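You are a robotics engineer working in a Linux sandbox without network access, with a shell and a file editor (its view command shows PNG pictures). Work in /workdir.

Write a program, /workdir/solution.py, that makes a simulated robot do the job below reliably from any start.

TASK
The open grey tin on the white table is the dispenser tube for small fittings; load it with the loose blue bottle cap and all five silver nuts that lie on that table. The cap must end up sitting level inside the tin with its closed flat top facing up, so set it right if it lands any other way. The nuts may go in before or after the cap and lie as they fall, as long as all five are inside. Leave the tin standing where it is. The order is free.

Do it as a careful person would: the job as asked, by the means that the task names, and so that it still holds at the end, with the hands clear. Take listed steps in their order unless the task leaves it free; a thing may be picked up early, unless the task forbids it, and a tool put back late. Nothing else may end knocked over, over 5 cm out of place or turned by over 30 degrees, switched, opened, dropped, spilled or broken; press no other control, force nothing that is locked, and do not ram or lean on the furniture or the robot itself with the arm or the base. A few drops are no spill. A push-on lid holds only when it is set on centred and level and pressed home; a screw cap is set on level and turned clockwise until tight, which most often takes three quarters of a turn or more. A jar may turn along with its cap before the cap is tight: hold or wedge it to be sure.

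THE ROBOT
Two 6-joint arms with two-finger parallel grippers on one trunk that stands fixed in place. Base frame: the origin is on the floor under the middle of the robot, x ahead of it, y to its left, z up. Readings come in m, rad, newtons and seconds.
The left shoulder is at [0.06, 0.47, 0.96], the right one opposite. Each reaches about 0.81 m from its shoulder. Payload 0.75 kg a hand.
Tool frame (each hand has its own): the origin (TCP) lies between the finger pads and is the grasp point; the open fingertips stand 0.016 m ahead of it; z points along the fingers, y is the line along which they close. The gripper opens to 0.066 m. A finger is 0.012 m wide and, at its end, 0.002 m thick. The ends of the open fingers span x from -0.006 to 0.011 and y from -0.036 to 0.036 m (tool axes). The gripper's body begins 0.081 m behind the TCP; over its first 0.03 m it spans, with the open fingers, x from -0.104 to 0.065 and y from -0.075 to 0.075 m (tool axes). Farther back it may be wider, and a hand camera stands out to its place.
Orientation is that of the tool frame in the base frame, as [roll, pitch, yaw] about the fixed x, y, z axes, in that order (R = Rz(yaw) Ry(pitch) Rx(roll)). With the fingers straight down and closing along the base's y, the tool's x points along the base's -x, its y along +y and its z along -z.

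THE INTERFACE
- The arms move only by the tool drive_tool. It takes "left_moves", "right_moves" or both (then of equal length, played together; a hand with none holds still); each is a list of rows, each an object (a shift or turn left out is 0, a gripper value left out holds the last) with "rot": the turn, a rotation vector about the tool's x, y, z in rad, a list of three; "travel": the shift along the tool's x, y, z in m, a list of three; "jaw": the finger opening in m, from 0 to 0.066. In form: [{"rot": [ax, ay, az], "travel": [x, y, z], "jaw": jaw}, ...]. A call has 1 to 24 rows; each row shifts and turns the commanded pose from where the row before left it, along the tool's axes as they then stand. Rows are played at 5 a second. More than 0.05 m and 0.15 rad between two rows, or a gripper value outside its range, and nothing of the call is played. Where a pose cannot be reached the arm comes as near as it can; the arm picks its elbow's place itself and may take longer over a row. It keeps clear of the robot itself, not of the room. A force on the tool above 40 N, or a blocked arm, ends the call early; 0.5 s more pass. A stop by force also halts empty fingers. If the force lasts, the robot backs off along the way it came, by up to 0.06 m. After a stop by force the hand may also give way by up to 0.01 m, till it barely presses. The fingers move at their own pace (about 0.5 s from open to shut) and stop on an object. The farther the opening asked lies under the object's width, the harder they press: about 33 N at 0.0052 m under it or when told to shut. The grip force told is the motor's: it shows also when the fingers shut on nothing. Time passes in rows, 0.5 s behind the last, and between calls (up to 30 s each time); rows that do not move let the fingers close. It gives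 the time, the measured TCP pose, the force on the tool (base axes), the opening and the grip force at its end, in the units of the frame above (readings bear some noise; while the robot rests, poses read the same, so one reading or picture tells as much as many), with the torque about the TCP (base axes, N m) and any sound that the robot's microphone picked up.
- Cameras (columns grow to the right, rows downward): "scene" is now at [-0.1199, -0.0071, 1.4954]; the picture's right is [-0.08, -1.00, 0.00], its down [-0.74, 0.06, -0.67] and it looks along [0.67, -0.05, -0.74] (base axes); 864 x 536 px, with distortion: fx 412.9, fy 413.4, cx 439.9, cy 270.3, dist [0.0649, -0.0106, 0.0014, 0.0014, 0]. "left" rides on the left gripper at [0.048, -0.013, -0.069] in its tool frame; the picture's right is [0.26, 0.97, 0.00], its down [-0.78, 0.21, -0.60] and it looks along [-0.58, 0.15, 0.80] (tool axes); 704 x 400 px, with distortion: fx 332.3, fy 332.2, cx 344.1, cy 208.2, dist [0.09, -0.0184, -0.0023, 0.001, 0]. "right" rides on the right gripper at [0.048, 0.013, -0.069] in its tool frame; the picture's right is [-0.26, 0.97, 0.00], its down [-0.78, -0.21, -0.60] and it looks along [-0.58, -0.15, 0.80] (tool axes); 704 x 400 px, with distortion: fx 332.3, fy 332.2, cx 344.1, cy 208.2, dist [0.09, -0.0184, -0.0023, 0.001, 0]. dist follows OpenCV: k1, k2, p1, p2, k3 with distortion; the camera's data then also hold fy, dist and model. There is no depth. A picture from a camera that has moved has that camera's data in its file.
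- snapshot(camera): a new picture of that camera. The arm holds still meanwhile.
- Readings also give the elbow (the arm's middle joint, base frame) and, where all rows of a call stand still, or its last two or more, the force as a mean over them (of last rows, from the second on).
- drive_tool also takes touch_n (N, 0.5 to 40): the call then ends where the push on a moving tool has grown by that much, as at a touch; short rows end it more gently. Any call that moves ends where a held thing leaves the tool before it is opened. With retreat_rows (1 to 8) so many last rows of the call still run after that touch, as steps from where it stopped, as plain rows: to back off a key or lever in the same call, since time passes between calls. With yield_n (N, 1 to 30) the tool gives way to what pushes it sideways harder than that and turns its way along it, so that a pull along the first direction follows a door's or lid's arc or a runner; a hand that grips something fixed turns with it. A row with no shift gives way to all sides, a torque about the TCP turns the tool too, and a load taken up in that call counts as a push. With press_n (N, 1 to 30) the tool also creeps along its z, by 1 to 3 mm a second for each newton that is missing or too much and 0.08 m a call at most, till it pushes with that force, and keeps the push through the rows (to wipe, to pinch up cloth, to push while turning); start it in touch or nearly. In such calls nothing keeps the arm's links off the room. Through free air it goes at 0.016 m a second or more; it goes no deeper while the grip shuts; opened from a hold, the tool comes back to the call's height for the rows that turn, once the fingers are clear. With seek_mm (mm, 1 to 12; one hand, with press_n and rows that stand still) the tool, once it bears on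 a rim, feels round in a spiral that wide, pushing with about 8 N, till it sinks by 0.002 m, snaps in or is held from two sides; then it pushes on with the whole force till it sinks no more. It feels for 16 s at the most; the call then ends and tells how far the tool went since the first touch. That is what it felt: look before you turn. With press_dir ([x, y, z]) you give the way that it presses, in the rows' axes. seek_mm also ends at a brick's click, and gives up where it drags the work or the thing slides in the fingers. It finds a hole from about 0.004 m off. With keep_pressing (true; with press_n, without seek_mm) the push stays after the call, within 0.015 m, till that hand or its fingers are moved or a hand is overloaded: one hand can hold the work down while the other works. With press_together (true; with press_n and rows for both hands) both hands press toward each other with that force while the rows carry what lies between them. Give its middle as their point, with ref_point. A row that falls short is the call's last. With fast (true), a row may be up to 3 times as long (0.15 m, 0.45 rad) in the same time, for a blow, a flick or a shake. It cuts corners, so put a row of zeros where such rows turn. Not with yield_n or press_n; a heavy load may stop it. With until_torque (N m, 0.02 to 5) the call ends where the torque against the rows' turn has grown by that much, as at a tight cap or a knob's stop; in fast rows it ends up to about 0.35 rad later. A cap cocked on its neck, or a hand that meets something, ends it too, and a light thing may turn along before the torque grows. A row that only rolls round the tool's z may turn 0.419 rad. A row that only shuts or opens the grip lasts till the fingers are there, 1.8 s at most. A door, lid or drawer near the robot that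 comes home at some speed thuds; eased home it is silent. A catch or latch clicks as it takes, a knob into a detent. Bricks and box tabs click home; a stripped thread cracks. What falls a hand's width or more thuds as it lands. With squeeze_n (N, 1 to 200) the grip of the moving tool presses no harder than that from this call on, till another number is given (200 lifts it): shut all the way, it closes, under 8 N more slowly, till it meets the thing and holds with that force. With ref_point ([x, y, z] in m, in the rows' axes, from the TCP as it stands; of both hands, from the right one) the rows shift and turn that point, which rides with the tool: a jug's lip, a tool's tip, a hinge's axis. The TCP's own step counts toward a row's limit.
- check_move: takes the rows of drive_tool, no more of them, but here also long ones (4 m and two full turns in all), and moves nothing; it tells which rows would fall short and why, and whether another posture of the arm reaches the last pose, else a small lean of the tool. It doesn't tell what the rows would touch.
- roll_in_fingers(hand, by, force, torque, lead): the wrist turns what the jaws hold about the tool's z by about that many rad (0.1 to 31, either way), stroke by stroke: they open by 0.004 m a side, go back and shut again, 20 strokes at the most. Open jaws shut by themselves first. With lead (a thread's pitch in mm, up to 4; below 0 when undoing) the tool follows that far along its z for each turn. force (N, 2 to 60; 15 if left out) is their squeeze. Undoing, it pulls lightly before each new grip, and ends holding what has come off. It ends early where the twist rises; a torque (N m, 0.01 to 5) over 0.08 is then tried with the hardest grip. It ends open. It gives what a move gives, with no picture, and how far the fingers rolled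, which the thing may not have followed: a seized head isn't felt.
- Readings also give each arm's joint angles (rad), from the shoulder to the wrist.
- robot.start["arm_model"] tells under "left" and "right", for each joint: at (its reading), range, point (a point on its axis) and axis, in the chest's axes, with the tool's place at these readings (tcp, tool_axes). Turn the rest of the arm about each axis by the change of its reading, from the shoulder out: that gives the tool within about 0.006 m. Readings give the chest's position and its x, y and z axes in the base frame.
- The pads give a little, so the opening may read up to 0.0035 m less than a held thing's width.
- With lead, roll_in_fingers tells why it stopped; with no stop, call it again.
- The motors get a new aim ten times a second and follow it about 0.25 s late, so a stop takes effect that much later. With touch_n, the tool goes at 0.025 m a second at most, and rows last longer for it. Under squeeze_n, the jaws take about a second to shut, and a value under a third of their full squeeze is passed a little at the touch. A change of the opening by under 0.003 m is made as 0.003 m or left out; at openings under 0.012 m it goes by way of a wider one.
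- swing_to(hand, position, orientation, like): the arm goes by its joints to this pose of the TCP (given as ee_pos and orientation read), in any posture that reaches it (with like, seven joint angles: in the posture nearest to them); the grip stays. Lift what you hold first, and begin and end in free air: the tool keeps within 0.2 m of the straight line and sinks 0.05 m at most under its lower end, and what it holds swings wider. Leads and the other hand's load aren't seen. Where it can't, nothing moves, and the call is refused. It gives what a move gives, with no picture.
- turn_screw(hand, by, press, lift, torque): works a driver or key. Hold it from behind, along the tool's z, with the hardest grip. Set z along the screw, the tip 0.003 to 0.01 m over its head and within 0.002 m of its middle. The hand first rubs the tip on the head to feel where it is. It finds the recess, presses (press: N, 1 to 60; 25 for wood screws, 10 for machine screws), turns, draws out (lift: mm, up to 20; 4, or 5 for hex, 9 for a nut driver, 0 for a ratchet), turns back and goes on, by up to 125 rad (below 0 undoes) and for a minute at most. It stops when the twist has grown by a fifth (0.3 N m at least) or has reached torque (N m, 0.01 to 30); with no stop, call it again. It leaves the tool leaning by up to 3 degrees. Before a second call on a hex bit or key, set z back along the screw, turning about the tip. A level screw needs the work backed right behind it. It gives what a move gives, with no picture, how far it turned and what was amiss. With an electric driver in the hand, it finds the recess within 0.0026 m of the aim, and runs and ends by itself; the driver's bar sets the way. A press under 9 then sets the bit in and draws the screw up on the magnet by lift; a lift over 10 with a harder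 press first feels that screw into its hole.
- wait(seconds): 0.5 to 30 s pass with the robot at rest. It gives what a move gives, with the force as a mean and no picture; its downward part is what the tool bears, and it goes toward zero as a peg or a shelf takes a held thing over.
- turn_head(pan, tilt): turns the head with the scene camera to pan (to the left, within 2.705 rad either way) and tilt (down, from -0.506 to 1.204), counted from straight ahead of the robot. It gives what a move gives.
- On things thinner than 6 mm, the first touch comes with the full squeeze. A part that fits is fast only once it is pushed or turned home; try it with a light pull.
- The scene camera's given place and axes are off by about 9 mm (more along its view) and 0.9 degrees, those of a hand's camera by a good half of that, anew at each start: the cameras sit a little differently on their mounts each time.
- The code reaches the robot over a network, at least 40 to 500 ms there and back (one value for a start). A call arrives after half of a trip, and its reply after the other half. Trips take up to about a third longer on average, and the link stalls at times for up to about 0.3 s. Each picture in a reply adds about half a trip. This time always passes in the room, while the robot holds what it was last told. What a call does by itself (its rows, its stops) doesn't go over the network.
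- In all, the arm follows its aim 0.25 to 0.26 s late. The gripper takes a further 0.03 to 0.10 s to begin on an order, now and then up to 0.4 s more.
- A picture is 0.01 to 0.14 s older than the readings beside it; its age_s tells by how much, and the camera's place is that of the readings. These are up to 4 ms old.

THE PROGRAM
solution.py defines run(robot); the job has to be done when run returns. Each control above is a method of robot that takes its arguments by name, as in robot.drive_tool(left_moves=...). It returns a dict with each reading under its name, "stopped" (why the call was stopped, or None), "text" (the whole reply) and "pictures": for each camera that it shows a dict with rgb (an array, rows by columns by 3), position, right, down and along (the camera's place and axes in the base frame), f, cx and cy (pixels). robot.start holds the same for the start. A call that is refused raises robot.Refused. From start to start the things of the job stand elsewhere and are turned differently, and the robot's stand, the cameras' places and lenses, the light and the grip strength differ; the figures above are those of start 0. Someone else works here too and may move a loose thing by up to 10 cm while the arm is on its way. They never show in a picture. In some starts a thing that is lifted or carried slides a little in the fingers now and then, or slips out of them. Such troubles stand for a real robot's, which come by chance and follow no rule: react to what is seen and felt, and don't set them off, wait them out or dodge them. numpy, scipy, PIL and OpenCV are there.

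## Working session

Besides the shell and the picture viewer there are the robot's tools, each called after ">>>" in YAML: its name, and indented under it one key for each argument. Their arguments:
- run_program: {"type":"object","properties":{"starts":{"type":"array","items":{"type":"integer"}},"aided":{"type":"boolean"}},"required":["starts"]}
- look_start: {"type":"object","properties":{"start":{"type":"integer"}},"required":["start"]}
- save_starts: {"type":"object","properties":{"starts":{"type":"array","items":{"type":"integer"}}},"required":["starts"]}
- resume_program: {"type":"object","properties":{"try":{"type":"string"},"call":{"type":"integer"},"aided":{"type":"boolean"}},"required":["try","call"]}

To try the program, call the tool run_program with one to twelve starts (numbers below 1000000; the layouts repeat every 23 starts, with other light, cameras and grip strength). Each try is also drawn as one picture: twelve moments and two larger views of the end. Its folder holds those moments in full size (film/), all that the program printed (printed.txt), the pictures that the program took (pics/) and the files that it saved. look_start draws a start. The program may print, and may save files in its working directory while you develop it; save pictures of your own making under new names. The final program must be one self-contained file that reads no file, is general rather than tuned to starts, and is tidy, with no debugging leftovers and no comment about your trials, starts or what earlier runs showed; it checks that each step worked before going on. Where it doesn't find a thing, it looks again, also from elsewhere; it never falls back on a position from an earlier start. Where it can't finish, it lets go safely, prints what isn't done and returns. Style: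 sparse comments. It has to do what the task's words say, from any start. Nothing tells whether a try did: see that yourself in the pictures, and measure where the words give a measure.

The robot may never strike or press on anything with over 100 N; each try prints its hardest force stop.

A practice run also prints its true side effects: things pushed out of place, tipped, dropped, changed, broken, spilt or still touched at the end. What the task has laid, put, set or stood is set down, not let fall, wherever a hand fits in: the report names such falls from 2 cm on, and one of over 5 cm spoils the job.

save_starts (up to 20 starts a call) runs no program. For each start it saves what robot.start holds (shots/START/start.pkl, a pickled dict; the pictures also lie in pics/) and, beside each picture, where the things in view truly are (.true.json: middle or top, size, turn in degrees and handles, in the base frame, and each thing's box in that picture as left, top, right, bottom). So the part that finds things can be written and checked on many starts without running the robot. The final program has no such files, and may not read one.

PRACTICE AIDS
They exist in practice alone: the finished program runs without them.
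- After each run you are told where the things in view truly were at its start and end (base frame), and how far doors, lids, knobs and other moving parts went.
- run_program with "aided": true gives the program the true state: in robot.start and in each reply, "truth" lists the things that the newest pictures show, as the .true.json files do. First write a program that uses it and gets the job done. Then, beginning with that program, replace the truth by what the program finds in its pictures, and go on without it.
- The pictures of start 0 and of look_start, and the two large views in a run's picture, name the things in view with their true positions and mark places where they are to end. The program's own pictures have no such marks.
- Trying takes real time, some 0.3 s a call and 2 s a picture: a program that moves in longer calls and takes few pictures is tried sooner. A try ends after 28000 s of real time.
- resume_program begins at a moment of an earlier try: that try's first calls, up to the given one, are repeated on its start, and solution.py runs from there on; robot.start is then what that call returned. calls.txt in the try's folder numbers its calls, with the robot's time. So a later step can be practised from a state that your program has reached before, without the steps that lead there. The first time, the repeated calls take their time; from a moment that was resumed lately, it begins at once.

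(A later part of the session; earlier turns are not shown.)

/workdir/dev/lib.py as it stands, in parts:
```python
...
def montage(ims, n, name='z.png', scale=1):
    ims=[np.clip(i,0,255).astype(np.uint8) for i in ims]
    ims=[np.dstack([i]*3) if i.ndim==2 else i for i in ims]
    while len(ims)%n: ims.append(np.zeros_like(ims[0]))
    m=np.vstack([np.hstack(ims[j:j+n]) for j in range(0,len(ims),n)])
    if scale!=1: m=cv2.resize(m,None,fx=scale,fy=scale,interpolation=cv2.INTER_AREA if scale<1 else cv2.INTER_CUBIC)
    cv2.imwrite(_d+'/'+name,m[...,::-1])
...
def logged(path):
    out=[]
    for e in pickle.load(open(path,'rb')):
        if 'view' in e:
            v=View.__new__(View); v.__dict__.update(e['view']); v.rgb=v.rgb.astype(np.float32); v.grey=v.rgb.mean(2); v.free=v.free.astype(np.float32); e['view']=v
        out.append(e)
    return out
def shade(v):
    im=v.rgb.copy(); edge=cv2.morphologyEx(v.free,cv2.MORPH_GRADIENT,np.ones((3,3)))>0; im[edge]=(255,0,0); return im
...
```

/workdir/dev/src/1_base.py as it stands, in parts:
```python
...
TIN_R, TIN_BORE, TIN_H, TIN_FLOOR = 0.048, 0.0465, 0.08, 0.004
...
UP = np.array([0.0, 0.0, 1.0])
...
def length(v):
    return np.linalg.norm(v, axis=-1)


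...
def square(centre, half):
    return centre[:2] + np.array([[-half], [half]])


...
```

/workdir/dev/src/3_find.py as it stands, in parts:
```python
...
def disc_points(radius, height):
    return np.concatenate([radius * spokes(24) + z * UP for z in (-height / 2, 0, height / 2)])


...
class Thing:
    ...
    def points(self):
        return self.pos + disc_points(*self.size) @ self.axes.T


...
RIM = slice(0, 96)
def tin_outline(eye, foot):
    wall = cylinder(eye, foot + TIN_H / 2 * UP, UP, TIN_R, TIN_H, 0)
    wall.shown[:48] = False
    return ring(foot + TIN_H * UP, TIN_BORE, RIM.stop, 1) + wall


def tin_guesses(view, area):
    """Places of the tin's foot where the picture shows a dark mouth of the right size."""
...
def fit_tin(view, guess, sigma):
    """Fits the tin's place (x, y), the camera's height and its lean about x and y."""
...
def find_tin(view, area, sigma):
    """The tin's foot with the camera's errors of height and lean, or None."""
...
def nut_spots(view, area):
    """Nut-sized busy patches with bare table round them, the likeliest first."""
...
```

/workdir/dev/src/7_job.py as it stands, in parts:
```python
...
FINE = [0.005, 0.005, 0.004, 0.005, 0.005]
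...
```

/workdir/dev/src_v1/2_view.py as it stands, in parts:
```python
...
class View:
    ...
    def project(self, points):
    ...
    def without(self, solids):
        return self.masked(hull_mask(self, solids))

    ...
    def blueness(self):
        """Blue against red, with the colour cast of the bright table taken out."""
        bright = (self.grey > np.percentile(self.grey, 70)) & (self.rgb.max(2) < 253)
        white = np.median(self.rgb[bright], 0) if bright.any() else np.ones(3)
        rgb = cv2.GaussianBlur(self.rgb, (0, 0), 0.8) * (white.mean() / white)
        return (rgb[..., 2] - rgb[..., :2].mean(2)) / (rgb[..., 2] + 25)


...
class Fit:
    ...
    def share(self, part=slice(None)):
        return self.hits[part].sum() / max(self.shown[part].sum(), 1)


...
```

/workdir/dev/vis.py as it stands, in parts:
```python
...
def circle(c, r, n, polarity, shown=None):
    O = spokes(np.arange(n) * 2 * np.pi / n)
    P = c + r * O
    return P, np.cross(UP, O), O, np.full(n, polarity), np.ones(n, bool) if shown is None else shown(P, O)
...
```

```bash
cd /workdir/runs; for s in 16 10 1 2; do echo == $s; cut -c1-200 010_start$s/log.txt | grep -v "refine\|^    cap\|  grip"; done
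```

```text
== 16
survey [0.516 0.015 0.92 ] [('nut', array([0.419, 0.067]), 0.141), ('nut', array([ 0.417, -0.256]), 0.125), ('nut', array([0.442, 0.29 ]), 0.116), ('nut', array([ 0.496, -0.245]), 0.106), ('nut', arra
  align left [ 1.651 -9.895  0.   ] dz -0.4 [-2.339  1.082  0.   ]
inspect left [0.538 0.135] [('nut', 'flat', array([0.42 , 0.059]), 0.98), ('cap', 'flat', array([0.539, 0.126]), 0.97)]
 pick left cap flat [0.539 0.126 0.933] pitch 40 into tin
  at [-1.569 -0.204  0.689]
  deliver left height 43 lean 40
  align left [-3.122 -4.666  0.   ] dz -1.0 [ 0.1   -0.029  0.   ]
  at [1.221 0.199 1.307] 0.0459
  align left [ 1.421 -2.507  0.   ] dz -2.5 [-0.069  0.061  0.   ]
inspect left [0.516 0.015] [('cap', 'flat', array([0.531, 0.002]), 0.63)]
inspect left [0.42  0.059] [('nut', 'flat', array([0.423, 0.073]), 1.0)]
 pick left nut flat [0.423 0.073 0.924] pitch 10 into tin
TROUBLE the nut is not where it lay
survey [0.516 0.015 0.92 ] [('nut', array([ 0.416, -0.257]), 0.146), ('nut', array([0.428, 0.   ]), 0.144), ('nut', array([ 0.495, -0.246]), 0.123), ('nut', array([0.442, 0.289]), 0.118), ('nut', arra
  align right [  2.785 -16.128   0.   ] dz 3.6 [2.36  0.326 0.   ]
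inspect right [ 0.416 -0.257] [('nut', 'flat', array([ 0.491, -0.244]), 1.0), ('nut', 'flat', array([ 0.412, -0.253]), 0.99)]
 pick right nut flat [ 0.412 -0.253  0.924] pitch -0 into tin
  at [-0.463  1.275  0.134]
  deliver right height 52 lean 45
  align right [-3.811  4.248  0.   ] dz 8.1 [-0.074  0.16   0.   ]
  at [-0.137  0.106  0.498] 0.0154
inspect right [ 0.491 -0.244] [('nut', 'flat', array([ 0.493, -0.247]), 1.0)]
 pick right nut flat [ 0.493 -0.247  0.924] pitch -0 into tin
  at [ 0.393  0.035 -1.945]
  deliver right height 51 lean 45
  align right [0.644 0.072 0.   ] dz 8.1 [-0.17  -0.005  0.   ]
  at [-1.047 -0.858 -0.823] 0.0154
inspect right [0.428 0.   ] [('nut', 'flat', array([ 0.43 , -0.001]), 0.99)]
 pick right nut flat [ 0.43  -0.001  0.924] pitch 20 into tin
  at [ 0.581  0.315 -0.492]
  deliver right height 50 lean 45
  align right [-3.185  1.676  0.   ] dz 6.5 [0.066 0.058 0.   ]
  at [ 0.896 -1.317  0.327] 0.0151
inspect left [0.442 0.289] [('nut', 'flat', array([0.441, 0.293]), 0.99)]
 pick left nut flat [0.441 0.293 0.924] pitch -0 into tin
  at [1.39  0.634 0.282]
  deliver left height 47 lean 43
  align left [-3.488  2.12   0.   ] dz 3.1 [0.145 0.016 0.   ]
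  at [-0.011  0.471 -0.778] 0.0154
inspect right [ 0.656 -0.204] [('nut', 'flat', array([ 0.654, -0.203]), 0.99)]
 pick right nut flat [ 0.654 -0.203  0.924] pitch 30 into tin
  at [0.428 1.19  0.454]
  deliver right height 47 lean 42
  align right [6.149 0.154 0.   ] dz 1.2 [-0.28  -0.482  0.   ]
  at [ 0.023  0.097 -0.176] 0.0154
survey [0.516 0.015 0.92 ] [('nut', array([ 0.742, -0.55 ]), 0.036), ('nut', array([0.478, 0.482]), 0.033)] 122
inspect right [ 0.742 -0.55 ] []
== 10
survey [ 0.394 -0.139  0.92 ] [('nut', array([ 0.356, -0.029]), 0.107), ('nut', array([ 0.288, -0.011]), 0.106), ('nut', array([ 0.332, -0.296]), 0.096), ('nut', array([ 0.299, -0.173]), 0.09), ('nut'
  align right [ 4.649 10.774  0.   ] dz 0.5 [ 0.423 -0.36   0.   ]
inspect right [0.428 0.027] [('nut', 'flat', array([ 0.359, -0.025]), 0.94), ('cap', 'flat', array([0.436, 0.031]), 0.94)]
 pick right cap flat [0.436 0.031 0.933] pitch 35 into tin
  at [-0.261 -1.475 -7.031]
  deliver right height 46 lean 35
  align right [-0.631 -0.619  0.   ] dz -1.7 [-0.053  0.057  0.   ]
  at [0.483 0.088 0.748] 0.0454
TROUBLE the tin is not where it stood
survey [ 0.394 -0.139  0.92 ] [('nut', array([ 0.288, -0.011]), 0.12), ('nut', array([ 0.356, -0.029]), 0.106), ('nut', array([ 0.332, -0.296]), 0.096), ('nut', array([ 0.299, -0.172]), 0.09), ('nut',
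  align right [0.399 0.197 0.   ] dz -0.6 [-0.333  0.53   0.   ]
inspect right [ 0.394 -0.139] [('cap', 'flat', array([ 0.408, -0.125]), 0.52)]
inspect right [ 0.288 -0.011] [('nut', 'flat', array([ 0.288, -0.011]), 0.96)]
 pick right nut flat [ 0.288 -0.011  0.924] pitch -0 into tin
  at [-0.018  0.783  0.44 ]
  deliver right height 45 lean 0
  align right [0.447 0.053 0.   ] dz -0.7 [ 0.06  -0.056  0.   ]
  at [ 0.465 -0.302 -0.774] 0.0154
inspect right [ 0.356 -0.029] []
inspect right [ 0.332 -0.296] [('nut', 'flat', array([ 0.329, -0.293]), 0.94), ('nut', 'flat', array([ 0.346, -0.246]), 0.93)]
 pick right nut flat [ 0.329 -0.293  0.924] pitch -0 into tin
  at [ 0.348 -0.681 -0.587]
  deliver right height 45 lean 0
  align right [-0.246 -0.095  0.   ] dz 0.6 [-0.053 -0.048  0.   ]
  at [0.985 0.868 0.505] 0.0154
inspect right [ 0.346 -0.246] [('nut', 'flat', array([ 0.346, -0.246]), 0.95)]
 pick right nut flat [ 0.346 -0.246  0.924] pitch -0 into tin
TROUBLE the nut is not where it lay
survey [ 0.394 -0.139  0.92 ] [('nut', array([ 0.356, -0.029]), 0.107), ('nut', array([ 0.3  , -0.173]), 0.09), ('nut', array([ 0.319, -0.304]), 0.076), ('nut', array([0.371, 0.303]), 0.025), ('nut', 
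inspect right [ 0.356 -0.029] [('nut', 'flat', array([ 0.357, -0.029]), 0.96)]
 pick right nut flat [ 0.357 -0.029  0.924] pitch 5 into tin
  at [0.948 0.451 0.588]
  deliver right height 45 lean 0
  align right [0.167 0.001 0.   ] dz -0.8 [-0.07  -0.042  0.   ]
  at [-0.033  0.884  0.166] 0.0154
inspect right [ 0.3   -0.173] [('nut', 'flat', array([ 0.316, -0.302]), 0.95), ('nut', 'flat', array([ 0.299, -0.171]), 0.95)]
 pick right nut flat [ 0.299 -0.171  0.924] pitch -0 into tin
  at [0.936 0.871 1.051]
  deliver right height 45 lean 0
  align right [0.19  0.309 0.   ] dz -1.7 [-0.003 -0.022  0.   ]
  at [-0.577  0.298 -0.975] 0.0154
inspect right [ 0.316 -0.302] [('nut', 'flat', array([ 0.315, -0.301]), 0.95)]
 pick right nut flat [ 0.315 -0.301  0.924] pitch -0 into tin
  at [0.349 0.426 0.254]
  deliver right height 45 lean 0
  align right [-0.511 -0.612  0.   ] dz 1.7 [-0.165  0.03   0.   ]
  at [1.091 0.73  1.42 ] 0.0154
survey [ 0.394 -0.139  0.92 ] [('nut', array([0.371, 0.303]), 0.025), ('nut', array([0.712, 0.073]), 0.016)] 126
== 1
survey [ 0.376 -0.009  0.92 ] [('nut', array([0.321, 0.117]), 0.107), ('nut', array([ 0.415, -0.274]), 0.105), ('nut', array([ 0.422, -0.219]), 0.105), ('nut', array([0.352, 0.197]), 0.092), ('nut', a
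  align left [-3.119 -8.363  0.   ] dz 1.6 [1.702 2.22  0.   ]
inspect left [0.439 0.11 ] [('cap', 'flat', array([0.44 , 0.111]), 0.96)]
 pick left cap flat [0.44  0.111 0.933] pitch 20 into tin
  at [-0.617  1.099  0.502]
  deliver left height 33 lean 20
  align left [-0.664  1.139  0.   ] dz -1.7 [ 0.03  -0.061  0.   ]
  at [ 1.595  0.797 -0.537] 0.0454
  align right [-3.051  3.69   0.   ] dz 1.1 [0.823 1.873 0.   ]
  align right [ 3.763 -1.268  0.   ] dz -1.0 [0.023 0.005 0.   ]
inspect right [ 0.376 -0.009] [('cap', 'flat', array([ 0.388, -0.022]), 0.79)]
inspect left [0.321 0.117] [('nut', 'flat', array([0.346, 0.193]), 0.99), ('nut', 'flat', array([0.317, 0.115]), 0.99)]
 pick left nut flat [0.317 0.115 0.924] pitch -0 into tin
  at [-0.119  0.949  0.732]
  deliver left height 45 lean 18
  align left [1.003 0.71  0.   ] dz -0.7 [-0.011 -0.046  0.   ]
  at [-0.332  0.617  0.827] 0.0154
inspect left [0.346 0.193] [('nut', 'flat', array([0.347, 0.195]), 0.99)]
 pick left nut flat [0.347 0.195 0.924] pitch -0 into tin
  at [-0.072 -0.525  0.256]
  deliver left height 45 lean 15
  align left [-0.153 -0.462  0.   ] dz 0.8 [-0.05  -0.084  0.   ]
  at [-0.017 -0.568  1.061] 0.0154
inspect right [ 0.415 -0.274] [('nut', 'flat', array([ 0.414, -0.278]), 0.99), ('nut', 'flat', array([ 0.419, -0.223]), 0.99)]
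 pick right nut flat [ 0.414 -0.278  0.924] pitch -0 into tin
  at [-0.234 -0.771  0.624]
  deliver right height 45 lean 12
  align right [-0.159 -1.494  0.   ] dz 2.5 [-0.202 -0.053  0.   ]
  at [0.608 0.044 0.013] 0.0154
inspect right [ 0.419 -0.223] [('nut', 'flat', array([ 0.42 , -0.222]), 0.99), ('nut', 'flat', array([ 0.547, -0.13 ]), 0.97)]
 pick right nut flat [ 0.42  -0.222  0.924] pitch -0 into tin
  at [1.087 0.762 0.517]
  deliver right height 45 lean 18
  align right [0.001 0.508 0.   ] dz 1.0 [0.022 0.075 0.   ]
  at [-1.05   0.464  0.867] 0.0154
inspect right [ 0.547 -0.13 ] [('nut', 'flat', array([ 0.554, -0.136]), 0.98)]
 pick right nut flat [ 0.554 -0.136  0.924] pitch 15 into tin
  at [ 0.641 -0.937 -1.263]
  deliver right height 45 lean 12
  align right [-0.902 -0.43   0.   ] dz 3.2 [-0.068  0.026  0.   ]
  at [-0.021 -0.603  0.818] 0.0154
survey [ 0.376 -0.009  0.92 ] [('nut', array([0.383, 0.275]), 0.019), ('nut', array([ 0.638, -0.494]), 0.012)] 123
== 2
survey [0.421 0.078 0.92 ] [('nut', array([ 0.467, -0.311]), 0.073), ('nut', array([ 0.417, -0.005]), 0.07), ('nut', array([ 0.532, -0.214]), 0.065), ('nut', array([0.486, 0.326]), 0.062), ('nut', arr
  align left [-5.819 -6.295  0.   ] dz -0.6 [-0.807  0.07   0.   ]
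inspect left [0.542 0.145] [('cap', 'flat', array([0.548, 0.14 ]), 0.96)]
 pick left cap flat [0.548 0.14  0.933] pitch 15 into tin
  at [0.396 0.256 1.561]
  deliver left height 32 lean 15
  align left [-0.355 -0.159  0.   ] dz -2.2 [-0.054  0.026  0.   ]
  at [ 0.885 -0.466 -1.347] 0.046
  align left [ 0.468 -0.037  0.   ] dz 0.6 [0.365 0.5   0.   ]
inspect left [0.421 0.078] [('cap', 'flat', array([0.432, 0.068]), 0.5)]
  align right [-9.732 -6.33   0.   ] dz -2.2 [-0.894 -0.809  0.   ]
inspect right [ 0.467 -0.311] [('nut', 'flat', array([ 0.531, -0.209]), 0.99), ('nut', 'flat', array([ 0.468, -0.306]), 0.99)]
 pick right nut flat [ 0.468 -0.306  0.924] pitch -0 into tin
  at [-0.118  0.334  0.102]
  deliver right height 47 lean 40
  align right [ 4.545 -2.603  0.   ] dz 0.7 [-0.033  0.008  0.   ]
  at [ 0.387 -0.035  0.137] 0.0152
inspect right [ 0.531 -0.209] [('nut', 'flat', array([ 0.582, -0.147]), 0.99), ('nut', 'flat', array([ 0.527, -0.208]), 1.0)]
 pick right nut flat [ 0.527 -0.208  0.924] pitch -0 into tin
TROUBLE the nut is not where it lay
survey [0.421 0.078 0.92 ] [('nut', array([ 0.434, -0.196]), 0.076), ('nut', array([ 0.416, -0.005]), 0.07), ('nut', array([0.485, 0.326]), 0.063), ('nut', array([ 0.585, -0.152]), 0.051), ('nut', arr
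inspect right [ 0.434 -0.196] [('nut', 'flat', array([ 0.43, -0.19]), 0.99)]
 pick right nut flat [ 0.43  -0.19   0.924] pitch -0 into tin
  at [-0.226 -0.728 -0.266]
  deliver right height 47 lean 40
  align right [-0.391  0.406  0.   ] dz 1.0 [ 0.052 -0.017  0.   ]
  at [-0.28   0.221 -0.297] 0.0152
inspect right [ 0.416 -0.005] [('nut', 'flat', array([0.415, 0.001]), 0.97)]
 pick right nut flat [0.415 0.001 0.924] pitch 15 into tin
  at [-0.803 -0.876  0.409]
  deliver right height 45 lean 38
  align right [-0.944  0.162  0.   ] dz 2.3 [-0.064  0.005  0.   ]
  at [-0.188 -1.259 -0.158] 0.0152
inspect left [0.485 0.326] [('nut', 'flat', array([0.484, 0.322]), 0.97)]
 pick left nut flat [0.484 0.322 0.924] pitch -0 into tin
  at [-0.158  0.537  0.703]
  deliver left height 45 lean 5
  align left [ 0.09  -0.105  0.   ] dz 0.2 [-0.131 -0.086  0.   ]
  at [0.296 0.505 1.684] 0.0152
inspect right [ 0.585 -0.152] [('nut', 'flat', array([ 0.587, -0.149]), 0.96)]
 pick right nut flat [ 0.587 -0.149  0.924] pitch 20 into tin
  at [0.144 0.189 1.036]
  deliver right height 45 lean 38
  align right [ 0.823 -0.85   0.   ] dz 0.0 [-0.151 -0.025  0.   ]
  at [ 0.518 -0.336  0.601] 0.0152
survey [0.421 0.078 0.92 ] [('nut', array([0.486, 0.479]), 0.023), ('nut', array([ 0.749, -0.463]), 0.009)] 124
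```

```bash
cd /workdir/dev; cat > t1.py <<'E'
from lib import *
np.set_printoptions(precision=2)
ims=[]; keep=[]
for r in sorted(glob.glob('../runs/010*/log.pkl')):
    L=logged(r)
    for i,e in enumerate(L):
        if e['tag']=='align':
            v=e['view']; tin=e['tin']
            sig=[0.02, 0.02, 0.015, 0.06, 0.06] if e['caller']=='use' else FINE
            g=tin_guesses(v,square(tin,0.035)); fits=[fit_tin(v,x,sig) for x in g]
            f=find_tin(v,square(tin,0.035),sig)
            best=max(fits,key=lambda f:f.hits.sum(),default=None)
            if f is None or best.share(RIM)<0.85 or best.hits[RIM].sum()<30:
                print(r,i,e['caller'],f is None,[((x-tin)[:2]*1000,round(f.share(RIM),2),f.hits[RIM].sum(),f.shown[RIM].sum()) for x,f in zip(g,fits)])
            if f is None:
                im=shade(v).astype(np.uint8).copy()
                for p in v.project(tin_outline(v.pos,tin).points[RIM]): cv2.circle(im,tuple(p.astype(int)),1,(0,255,0),-1)
                ims.append(im)
montage(ims,2)
E
python t1.py
```

```text
../runs/010_start10/log.pkl 7 inspect True [(array([7., 5.]), np.float64(0.71), np.int64(67), np.int64(94)), (array([-15.,  -7.]), np.float64(0.1), np.int64(10), np.int64(96)), (array([31., 25.]), np.float64(0.02), np.int64(2), np.int64(96))]
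../runs/010_start10/log.pkl 8 inspect False [(array([5., 5.]), np.float64(0.72), np.int64(67), np.int64(93)), (array([ 39., -23.]), np.float64(0.08), np.int64(6), np.int64(76)), (array([31., 25.]), np.float64(0.01), np.int64(1), np.int64(96))]
../runs/010_start16/log.pkl 16 enter False [(array([-17.,  -7.]), np.float64(0.84), np.int64(42), np.int64(50)), (array([-49., -15.]), np.float64(0.0), np.int64(0), np.int64(19)), (array([-53.,   7.]), np.float64(0.04), np.int64(1), np.int64(23))]
../runs/010_start16/log.pkl 36 enter False [(array([7., 1.]), np.float64(0.81), np.int64(47), np.int64(58)), (array([-43., -15.]), np.float64(0.05), np.int64(2), np.int64(41)), (array([-47., -25.]), np.float64(0.05), np.int64(2), np.int64(37))]
../runs/010_start2/log.pkl 5 enter False [(array([ 3., -3.]), np.float64(1.0), np.int64(29), np.int64(29)), (array([-5.,  5.]), np.float64(1.0), np.int64(29), np.int64(29)), (array([-89., -45.]), np.float64(0.1), np.int64(2), np.int64(21))]
../runs/010_start4/log.pkl 1 use True [(array([ 1., 23.]), np.float64(0.69), np.int64(66), np.int64(96)), (array([ 17., -17.]), np.float64(0.06), np.int64(5), np.int64(83)), (array([-23., -25.]), np.float64(0.33), np.int64(32), np.int64(96))]
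../runs/010_start4/log.pkl 3 use False [(array([-1., 23.]), np.float64(0.79), np.int64(76), np.int64(96)), (array([-29., -11.]), np.float64(0.17), np.int64(16), np.int64(96)), (array([-29., -31.]), np.float64(0.32), np.int64(31), np.int64(96))]
../runs/010_start4/log.pkl 7 enter False [(array([11.,  3.]), np.float64(0.93), np.int64(27), np.int64(29)), (array([ 3., -1.]), np.float64(0.93), np.int64(27), np.int64(29))]
../runs/010_start4/log.pkl 9 inspect True [(array([-11.,  -1.]), np.float64(0.32), np.int64(31), np.int64(96)), (array([15.,  1.]), np.float64(0.1), np.int64(8), np.int64(84)), (array([ 43., -17.]), np.float64(0.07), np.int64(5), np.int64(76))]
../runs/010_start4/log.pkl 20 enter True [(array([-3.,  5.]), np.float64(0.31), np.int64(13), np.int64(42)), (array([17.,  7.]), np.float64(0.2), np.int64(12), np.int64(60)), (array([ 39., -13.]), np.float64(0.07), np.int64(4), np.int64(56))]
../runs/010_start7/log.pkl 1 use False [(array([ 1., -9.]), np.float64(0.76), np.int64(68), np.int64(90)), (array([-13.,  89.]), np.float64(0.22), np.int64(16), np.int64(72)), (array([ 13., -47.]), np.float64(0.23), np.int64(19), np.int64(82))]
../runs/010_start7/log.pkl 5 enter False [(array([11.,  1.]), np.float64(0.7), np.int64(28), np.int64(40)), (array([ 3., -5.]), np.float64(0.72), np.int64(29), np.int64(40)), (array([-37.,   3.]), np.float64(0.21), np.int64(5), np.int64(24))]
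../runs/010_start7/log.pkl 7 inspect False [(array([-1.,  1.]), np.float64(0.76), np.int64(73), np.int64(96)), (array([-17.,  25.]), np.float64(0.09), np.int64(7), np.int64(77)), (array([11., 17.]), np.float64(0.11), np.int64(11), np.int64(96))]
../runs/010_start7/log.pkl 9 inspect False [(array([1., 3.]), np.float64(0.76), np.int64(66), np.int64(87)), (array([-11.,  27.]), np.float64(0.12), np.int64(9), np.int64(75)), (array([29., 31.]), np.float64(0.04), np.int64(4), np.int64(96))]
../runs/010_start7/log.pkl 24 use False [(array([-9., 13.]), np.float64(0.84), np.int64(81), np.int64(96)), (array([23., 67.]), np.float64(0.04), np.int64(3), np.int64(78))]
../runs/010_start7/log.pkl 37 enter True [(array([-15.,   7.]), np.float64(0.68), np.int64(28), np.int64(41)), (array([-47.,  -1.]), np.float64(0.09), np.int64(3), np.int64(34))]
../runs/010_start7/log.pkl 42 enter False [(array([-1., -3.]), np.float64(0.8), np.int64(36), np.int64(45)), (array([23., 19.]), np.float64(0.07), np.int64(4), np.int64(57)), (array([11., 21.]), np.float64(0.07), np.int64(4), np.int64(60))]
../runs/010_start7/log.pkl 58 enter False [(array([-15.,   7.]), np.float64(0.77), np.int64(30), np.int64(39)), (array([-37.,   3.]), np.float64(0.72), np.int64(28), np.int64(39))]
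../runs/010_start7/log.pkl 63 enter False [(array([1., 5.]), np.float64(0.72), np.int64(31), np.int64(43)), (array([21., 23.]), np.float64(0.12), np.int64(7), np.int64(59)), (array([31., 27.]), np.float64(0.06), np.int64(3), np.int64(47))]
```

View /workdir/dev/z.png

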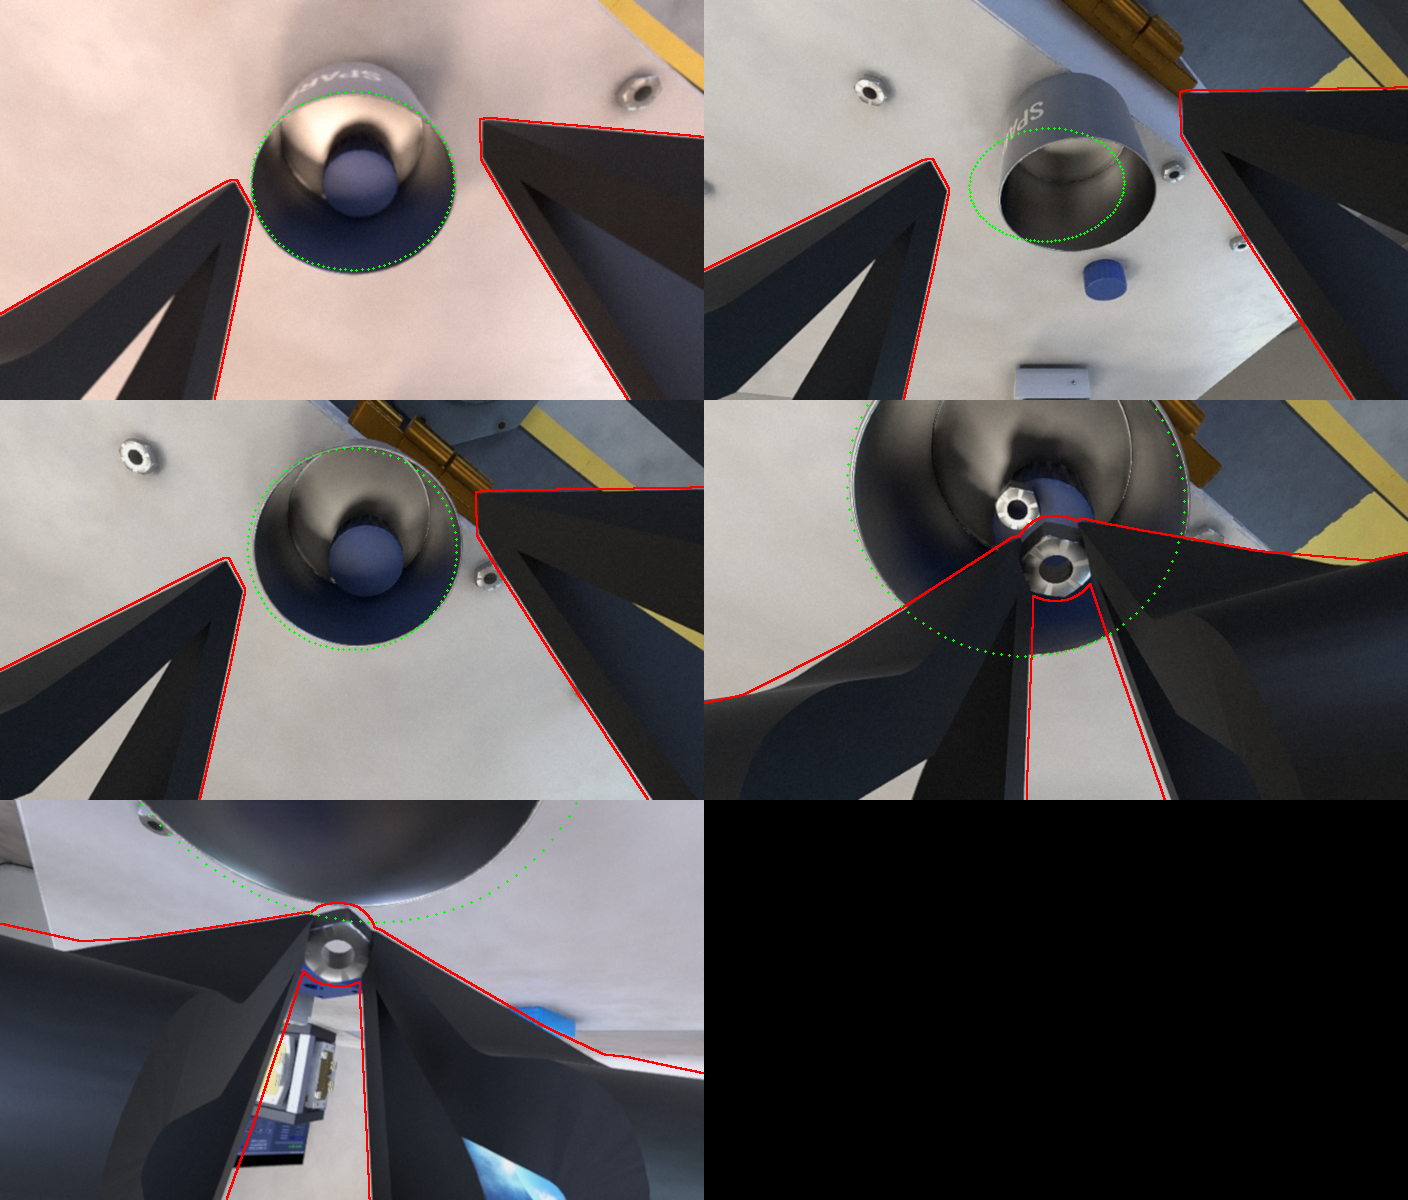

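```bash
cd /workdir/runs; head -14 010_start10/log.txt | cut -c1-200; sed -n 8,26p 010_start10/calls.txt | cut -c1-330; cd ../dev; cat > t1.py <<'E'
from lib import *
np.set_printoptions(precision=2)
ims=[]
for r in sorted(glob.glob('../runs/010*/log.pkl')):
    L=logged(r)
    for i,e in enumerate(L):
        if e['tag']=='inspect' and L[i-1]['tag']=='align' and L[i-1]['caller']=='inspect':
            v=e['view']; c=v.project(e['tin']+0.06*UP).astype(int)
            crop=lambda a: cv2.getRectSubPix(a.astype(np.float32),(260,260),(float(c[0]),float(c[1])))
            ims.append(np.vstack([crop(v.rgb*1.7), np.dstack([crop(np.clip(v.blueness()*450+80,0,255))]*3)]))
montage(ims,7)
ims=[]
L=logged('../runs/010_start7/log.pkl')
for i,e in enumerate(L):
    if e['tag']=='refine' and abs(e['thing']['pos'][1]+0.15)<0.02: ims.append(shade(e['view'])); print(i,e['thing'],[t for t in e['truth'] if t['name']=='nut'])
L=logged('../runs/010_start10/log.pkl')
ins=[i for i,e in enumerate(L) if e['tag']=='inspect']; print(ins)
ims.append(shade(L[ins[3]]['view']))
montage(ims,2,'z2.png')
E
python t1.py
```

```text
survey [ 0.394 -0.139  0.92 ] [('nut', array([ 0.356, -0.029]), 0.107), ('nut', array([ 0.288, -0.011]), 0.106), ('nut', array([ 0.332, -0.296]), 0.096), ('nut', array([ 0.299, -0.173]), 0.09), ('nut'
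  align right [ 4.649 10.774  0.   ] dz 0.5 [ 0.423 -0.36   0.   ]
    cap flat 0.94 1.00 96
inspect right [0.428 0.027] [('nut', 'flat', array([ 0.359, -0.025]), 0.94), ('cap', 'flat', array([0.436, 0.031]), 0.94)]
 pick right cap flat [0.436 0.031 0.933] pitch 35 into tin
    cap flat 0.98 0.80 77
  refine [ 0.358 -2.284  0.   ] dz 3.5 0.98 flat
    cap flat 0.98 0.80 77
  refine [-0.53  -0.386  0.   ] dz -0.5 0.98 flat
  at [-0.261 -1.475 -7.031]
  grip 0.0454
  deliver right height 46 lean 35
  align right [-0.631 -0.619  0.   ] dz -1.7 [-0.053  0.057  0.   ]
  at [0.483 0.088 0.748] 0.0454
8 18.2 s drive_tool
9 18.3 s snapshot
10 19.7 s drive_tool
11 20.6 s drive_tool
12 21.5 s drive_tool
13 22.3 s drive_tool
14 23.2 s drive_tool
15 23.4 s snapshot
16 24.6 s drive_tool
17 25.4 s drive_tool
18 26.3 s drive_tool
19 27.2 s drive_tool
20 28.2 s drive_tool
21 29.8 s drive_tool
22 32.8 s drive_tool
23 33.0 s snapshot
24 34.2 s drive_tool
25 35.0 s drive_tool
26 35.9 s drive_tool
45 {'kind': 'nut', 'pos': array([ 0.44, -0.15,  0.92]), 'lie': 'flat', 'yaw': np.float64(-0.0673595060547582), 'score': np.float64(0.9533199550883218)} [{'name': 'nut', 'centre': [0.365, 0.089, 0.924], 'size': [0.019, 0.016, 0.008], 'yaw': -114.0, 'tilt': 0, 'foot_top_z': [0.92, 0.928]}, {'name': 'nut', 'centre': [0.442, -0.161, 0.924], 'size': [0.019, 0.016, 0.008], 'yaw': -39.0, 'tilt': 0, 'foot_top_z': [0.92, 0.928]}, {'name': 'nut', 'centre': [0.369, -0.131, 0.928], 'size': [0.019, 0.016, 0.008], 'yaw': 110.0, 'tilt': 0, 'foot_top_z': [0.924, 0.932]}, {'name': 'nut', 'centre': [0.389, -0.021, 0.924], 'size': [0.019, 0.016, 0.008], 'yaw': 68.0, 'tilt': 0, 'foot_top_z': [0.92, 0.928]}, {'name': 'nut', 'centre': [0.501, -0.304, 0.924], 'size': [0.019, 0.016, 0.008], 'yaw': 36.0, 'tilt': 0, 'foot_top_z':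 [0.92, 0.928]}]
46 {'kind': 'nut', 'pos': array([ 0.45, -0.15,  0.92]), 'lie': 'flat', 'yaw': np.float64(-0.0673595060547582), 'score': np.float64(0.9533199550883218)} [{'name': 'nut', 'centre': [0.365, 0.089, 0.924], 'size': [0.019, 0.016, 0.008], 'yaw': -114.0, 'tilt': 0, 'foot_top_z': [0.92, 0.928]}, {'name': 'nut', 'centre': [0.442, -0.161, 0.924], 'size': [0.019, 0.016, 0.008], 'yaw': -39.0, 'tilt': 0, 'foot_top_z': [0.92, 0.928]}, {'name': 'nut', 'centre': [0.369, -0.131, 0.928], 'size': [0.019, 0.016, 0.008], 'yaw': 110.0, 'tilt': 0, 'foot_top_z': [0.924, 0.932]}, {'name': 'nut', 'centre': [0.389, -0.021, 0.924], 'size': [0.019, 0.016, 0.008], 'yaw': 68.0, 'tilt': 0, 'foot_top_z': [0.92, 0.928]}, {'name': 'nut', 'centre': [0.501, -0.304, 0.924], 'size': [0.019, 0.016, 0.008], 'yaw': 36.0, 'tilt': 0, 'foot_top_z': [0.92, 0.928]}]
82 {'kind': 'nut', 'pos': array([ 0.44, -0.15,  0.92]), 'lie': 'flat', 'yaw': np.float64(-0.0652700414536891), 'score': np.float64(0.9806786349894161)} [{'name': 'nut', 'centre': [0.442, -0.161, 0.924], 'size': [0.019, 0.016, 0.008], 'yaw': -39.0, 'tilt': 0, 'foot_top_z': [0.92, 0.928]}, {'name': 'nut', 'centre': [0.36, -0.106, 0.954], 'size': [0.019, 0.016, 0.008], 'yaw': 45.0, 'tilt': 0, 'foot_top_z': [0.95, 0.958]}]
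83 {'kind': 'nut', 'pos': array([ 0.44, -0.15,  0.92]), 'lie': 'flat', 'yaw': np.float64(-0.0652700414536891), 'score': np.float64(0.9806786349894161)} [{'name': 'nut', 'centre': [0.442, -0.161, 0.924], 'size': [0.019, 0.016, 0.008], 'yaw': -39.0, 'tilt': 0, 'foot_top_z': [0.92, 0.928]}, {'name': 'nut', 'centre': [0.36, -0.106, 0.954], 'size': [0.019, 0.016, 0.008], 'yaw': 45.0, 'tilt': 0, 'foot_top_z': [0.95, 0.958]}]
[2, 9, 10, 15, 16, 21, 23, 28, 33]
```

View /workdir/dev/z.png

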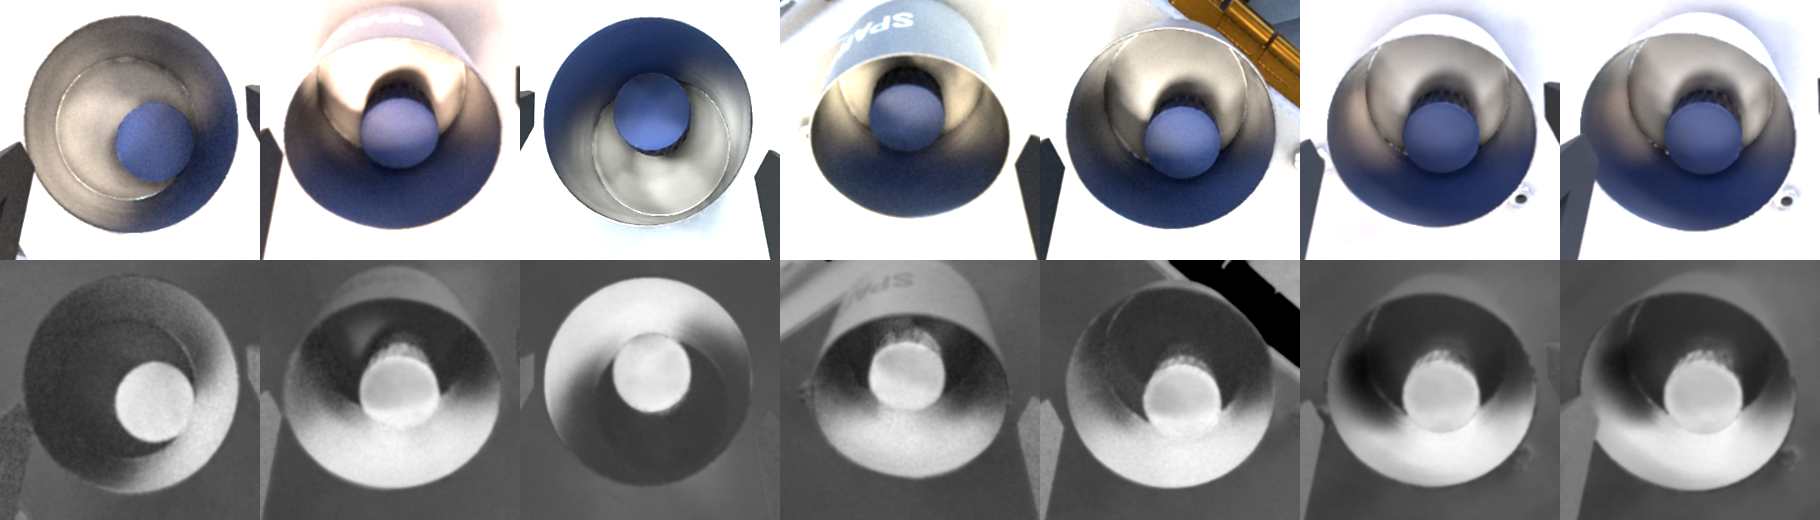

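View /workdir/dev/z2.png

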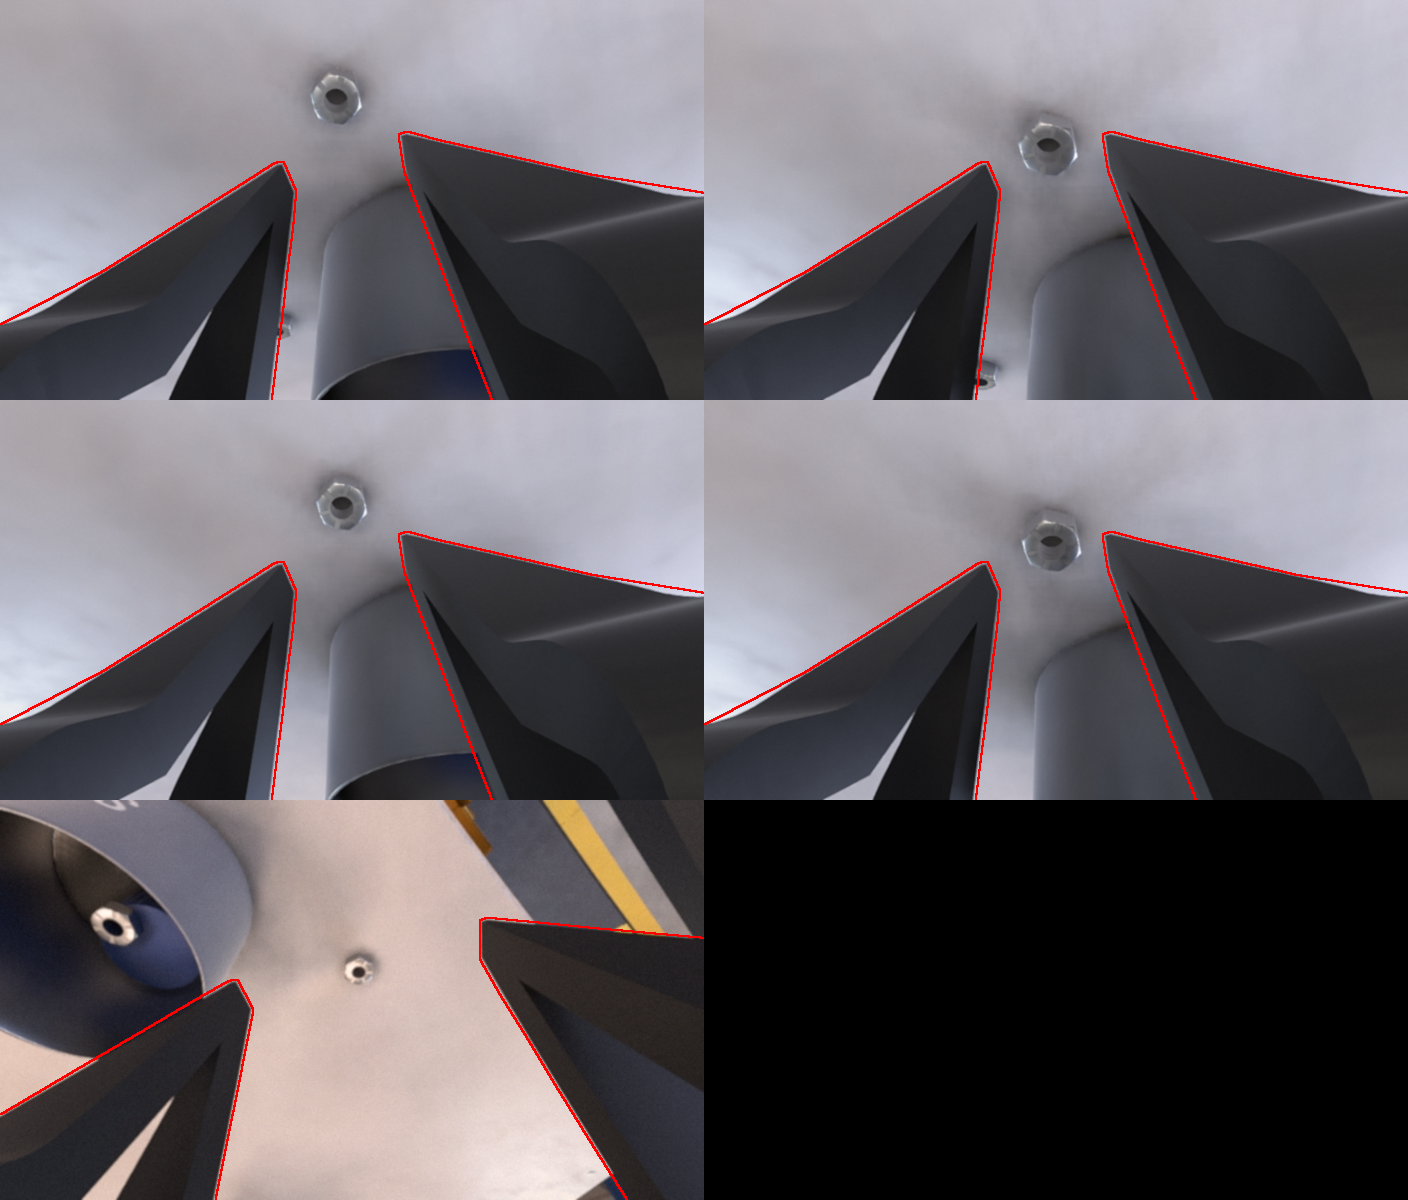

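```bash
cd /workdir/dev; cat > nutset.py <<'E'
from lib import *
def nutset(pat='../runs/01[0-9]*/log.pkl', tags=('refine',)):
    for r in sorted(glob.glob(pat)):
        L=logged(r)
        for i,e in enumerate(L):
            if e['tag'] in tags and e['thing'] and e['thing']['kind']=='nut':
                yield r.split('/')[2][4:]+':%d'%i, e
E
cat > t1.py <<'E'
from nutset import *
ims=[]
for name,e in nutset():
    v=e['view']; c=v.project(e['thing']['pos']); s=v.focal[0]/length(v.pos-e['thing']['pos'])
    n=int(0.034*s); im=cv2.getRectSubPix(v.rgb,(n,n),(float(c[0]),float(c[1])))
    im=cv2.resize(im,(150,150),interpolation=cv2.INTER_CUBIC); cv2.putText(im,name[5:],(2,12),0,0.45,(255,0,0),1); ims.append(im)
montage(ims,12)
L=logged('../runs/010_start10/log.pkl'); e=L[15]; v=e['view']
sp=nut_spots(v.without([e['tin']+TIN_H/2*UP+disc_points(TIN_R,TIN_H)]),square(np.array([0.356,-0.029,0]),0.13)); np.set_printoptions(precision=3); print(sp)
E
python t1.py
```

```text
[Thing(kind='nut', pos=array([ 0.357, -0.029,  0.924]), lie=None, yaw=0.0, score=np.float64(0.11623364686965942))]
```

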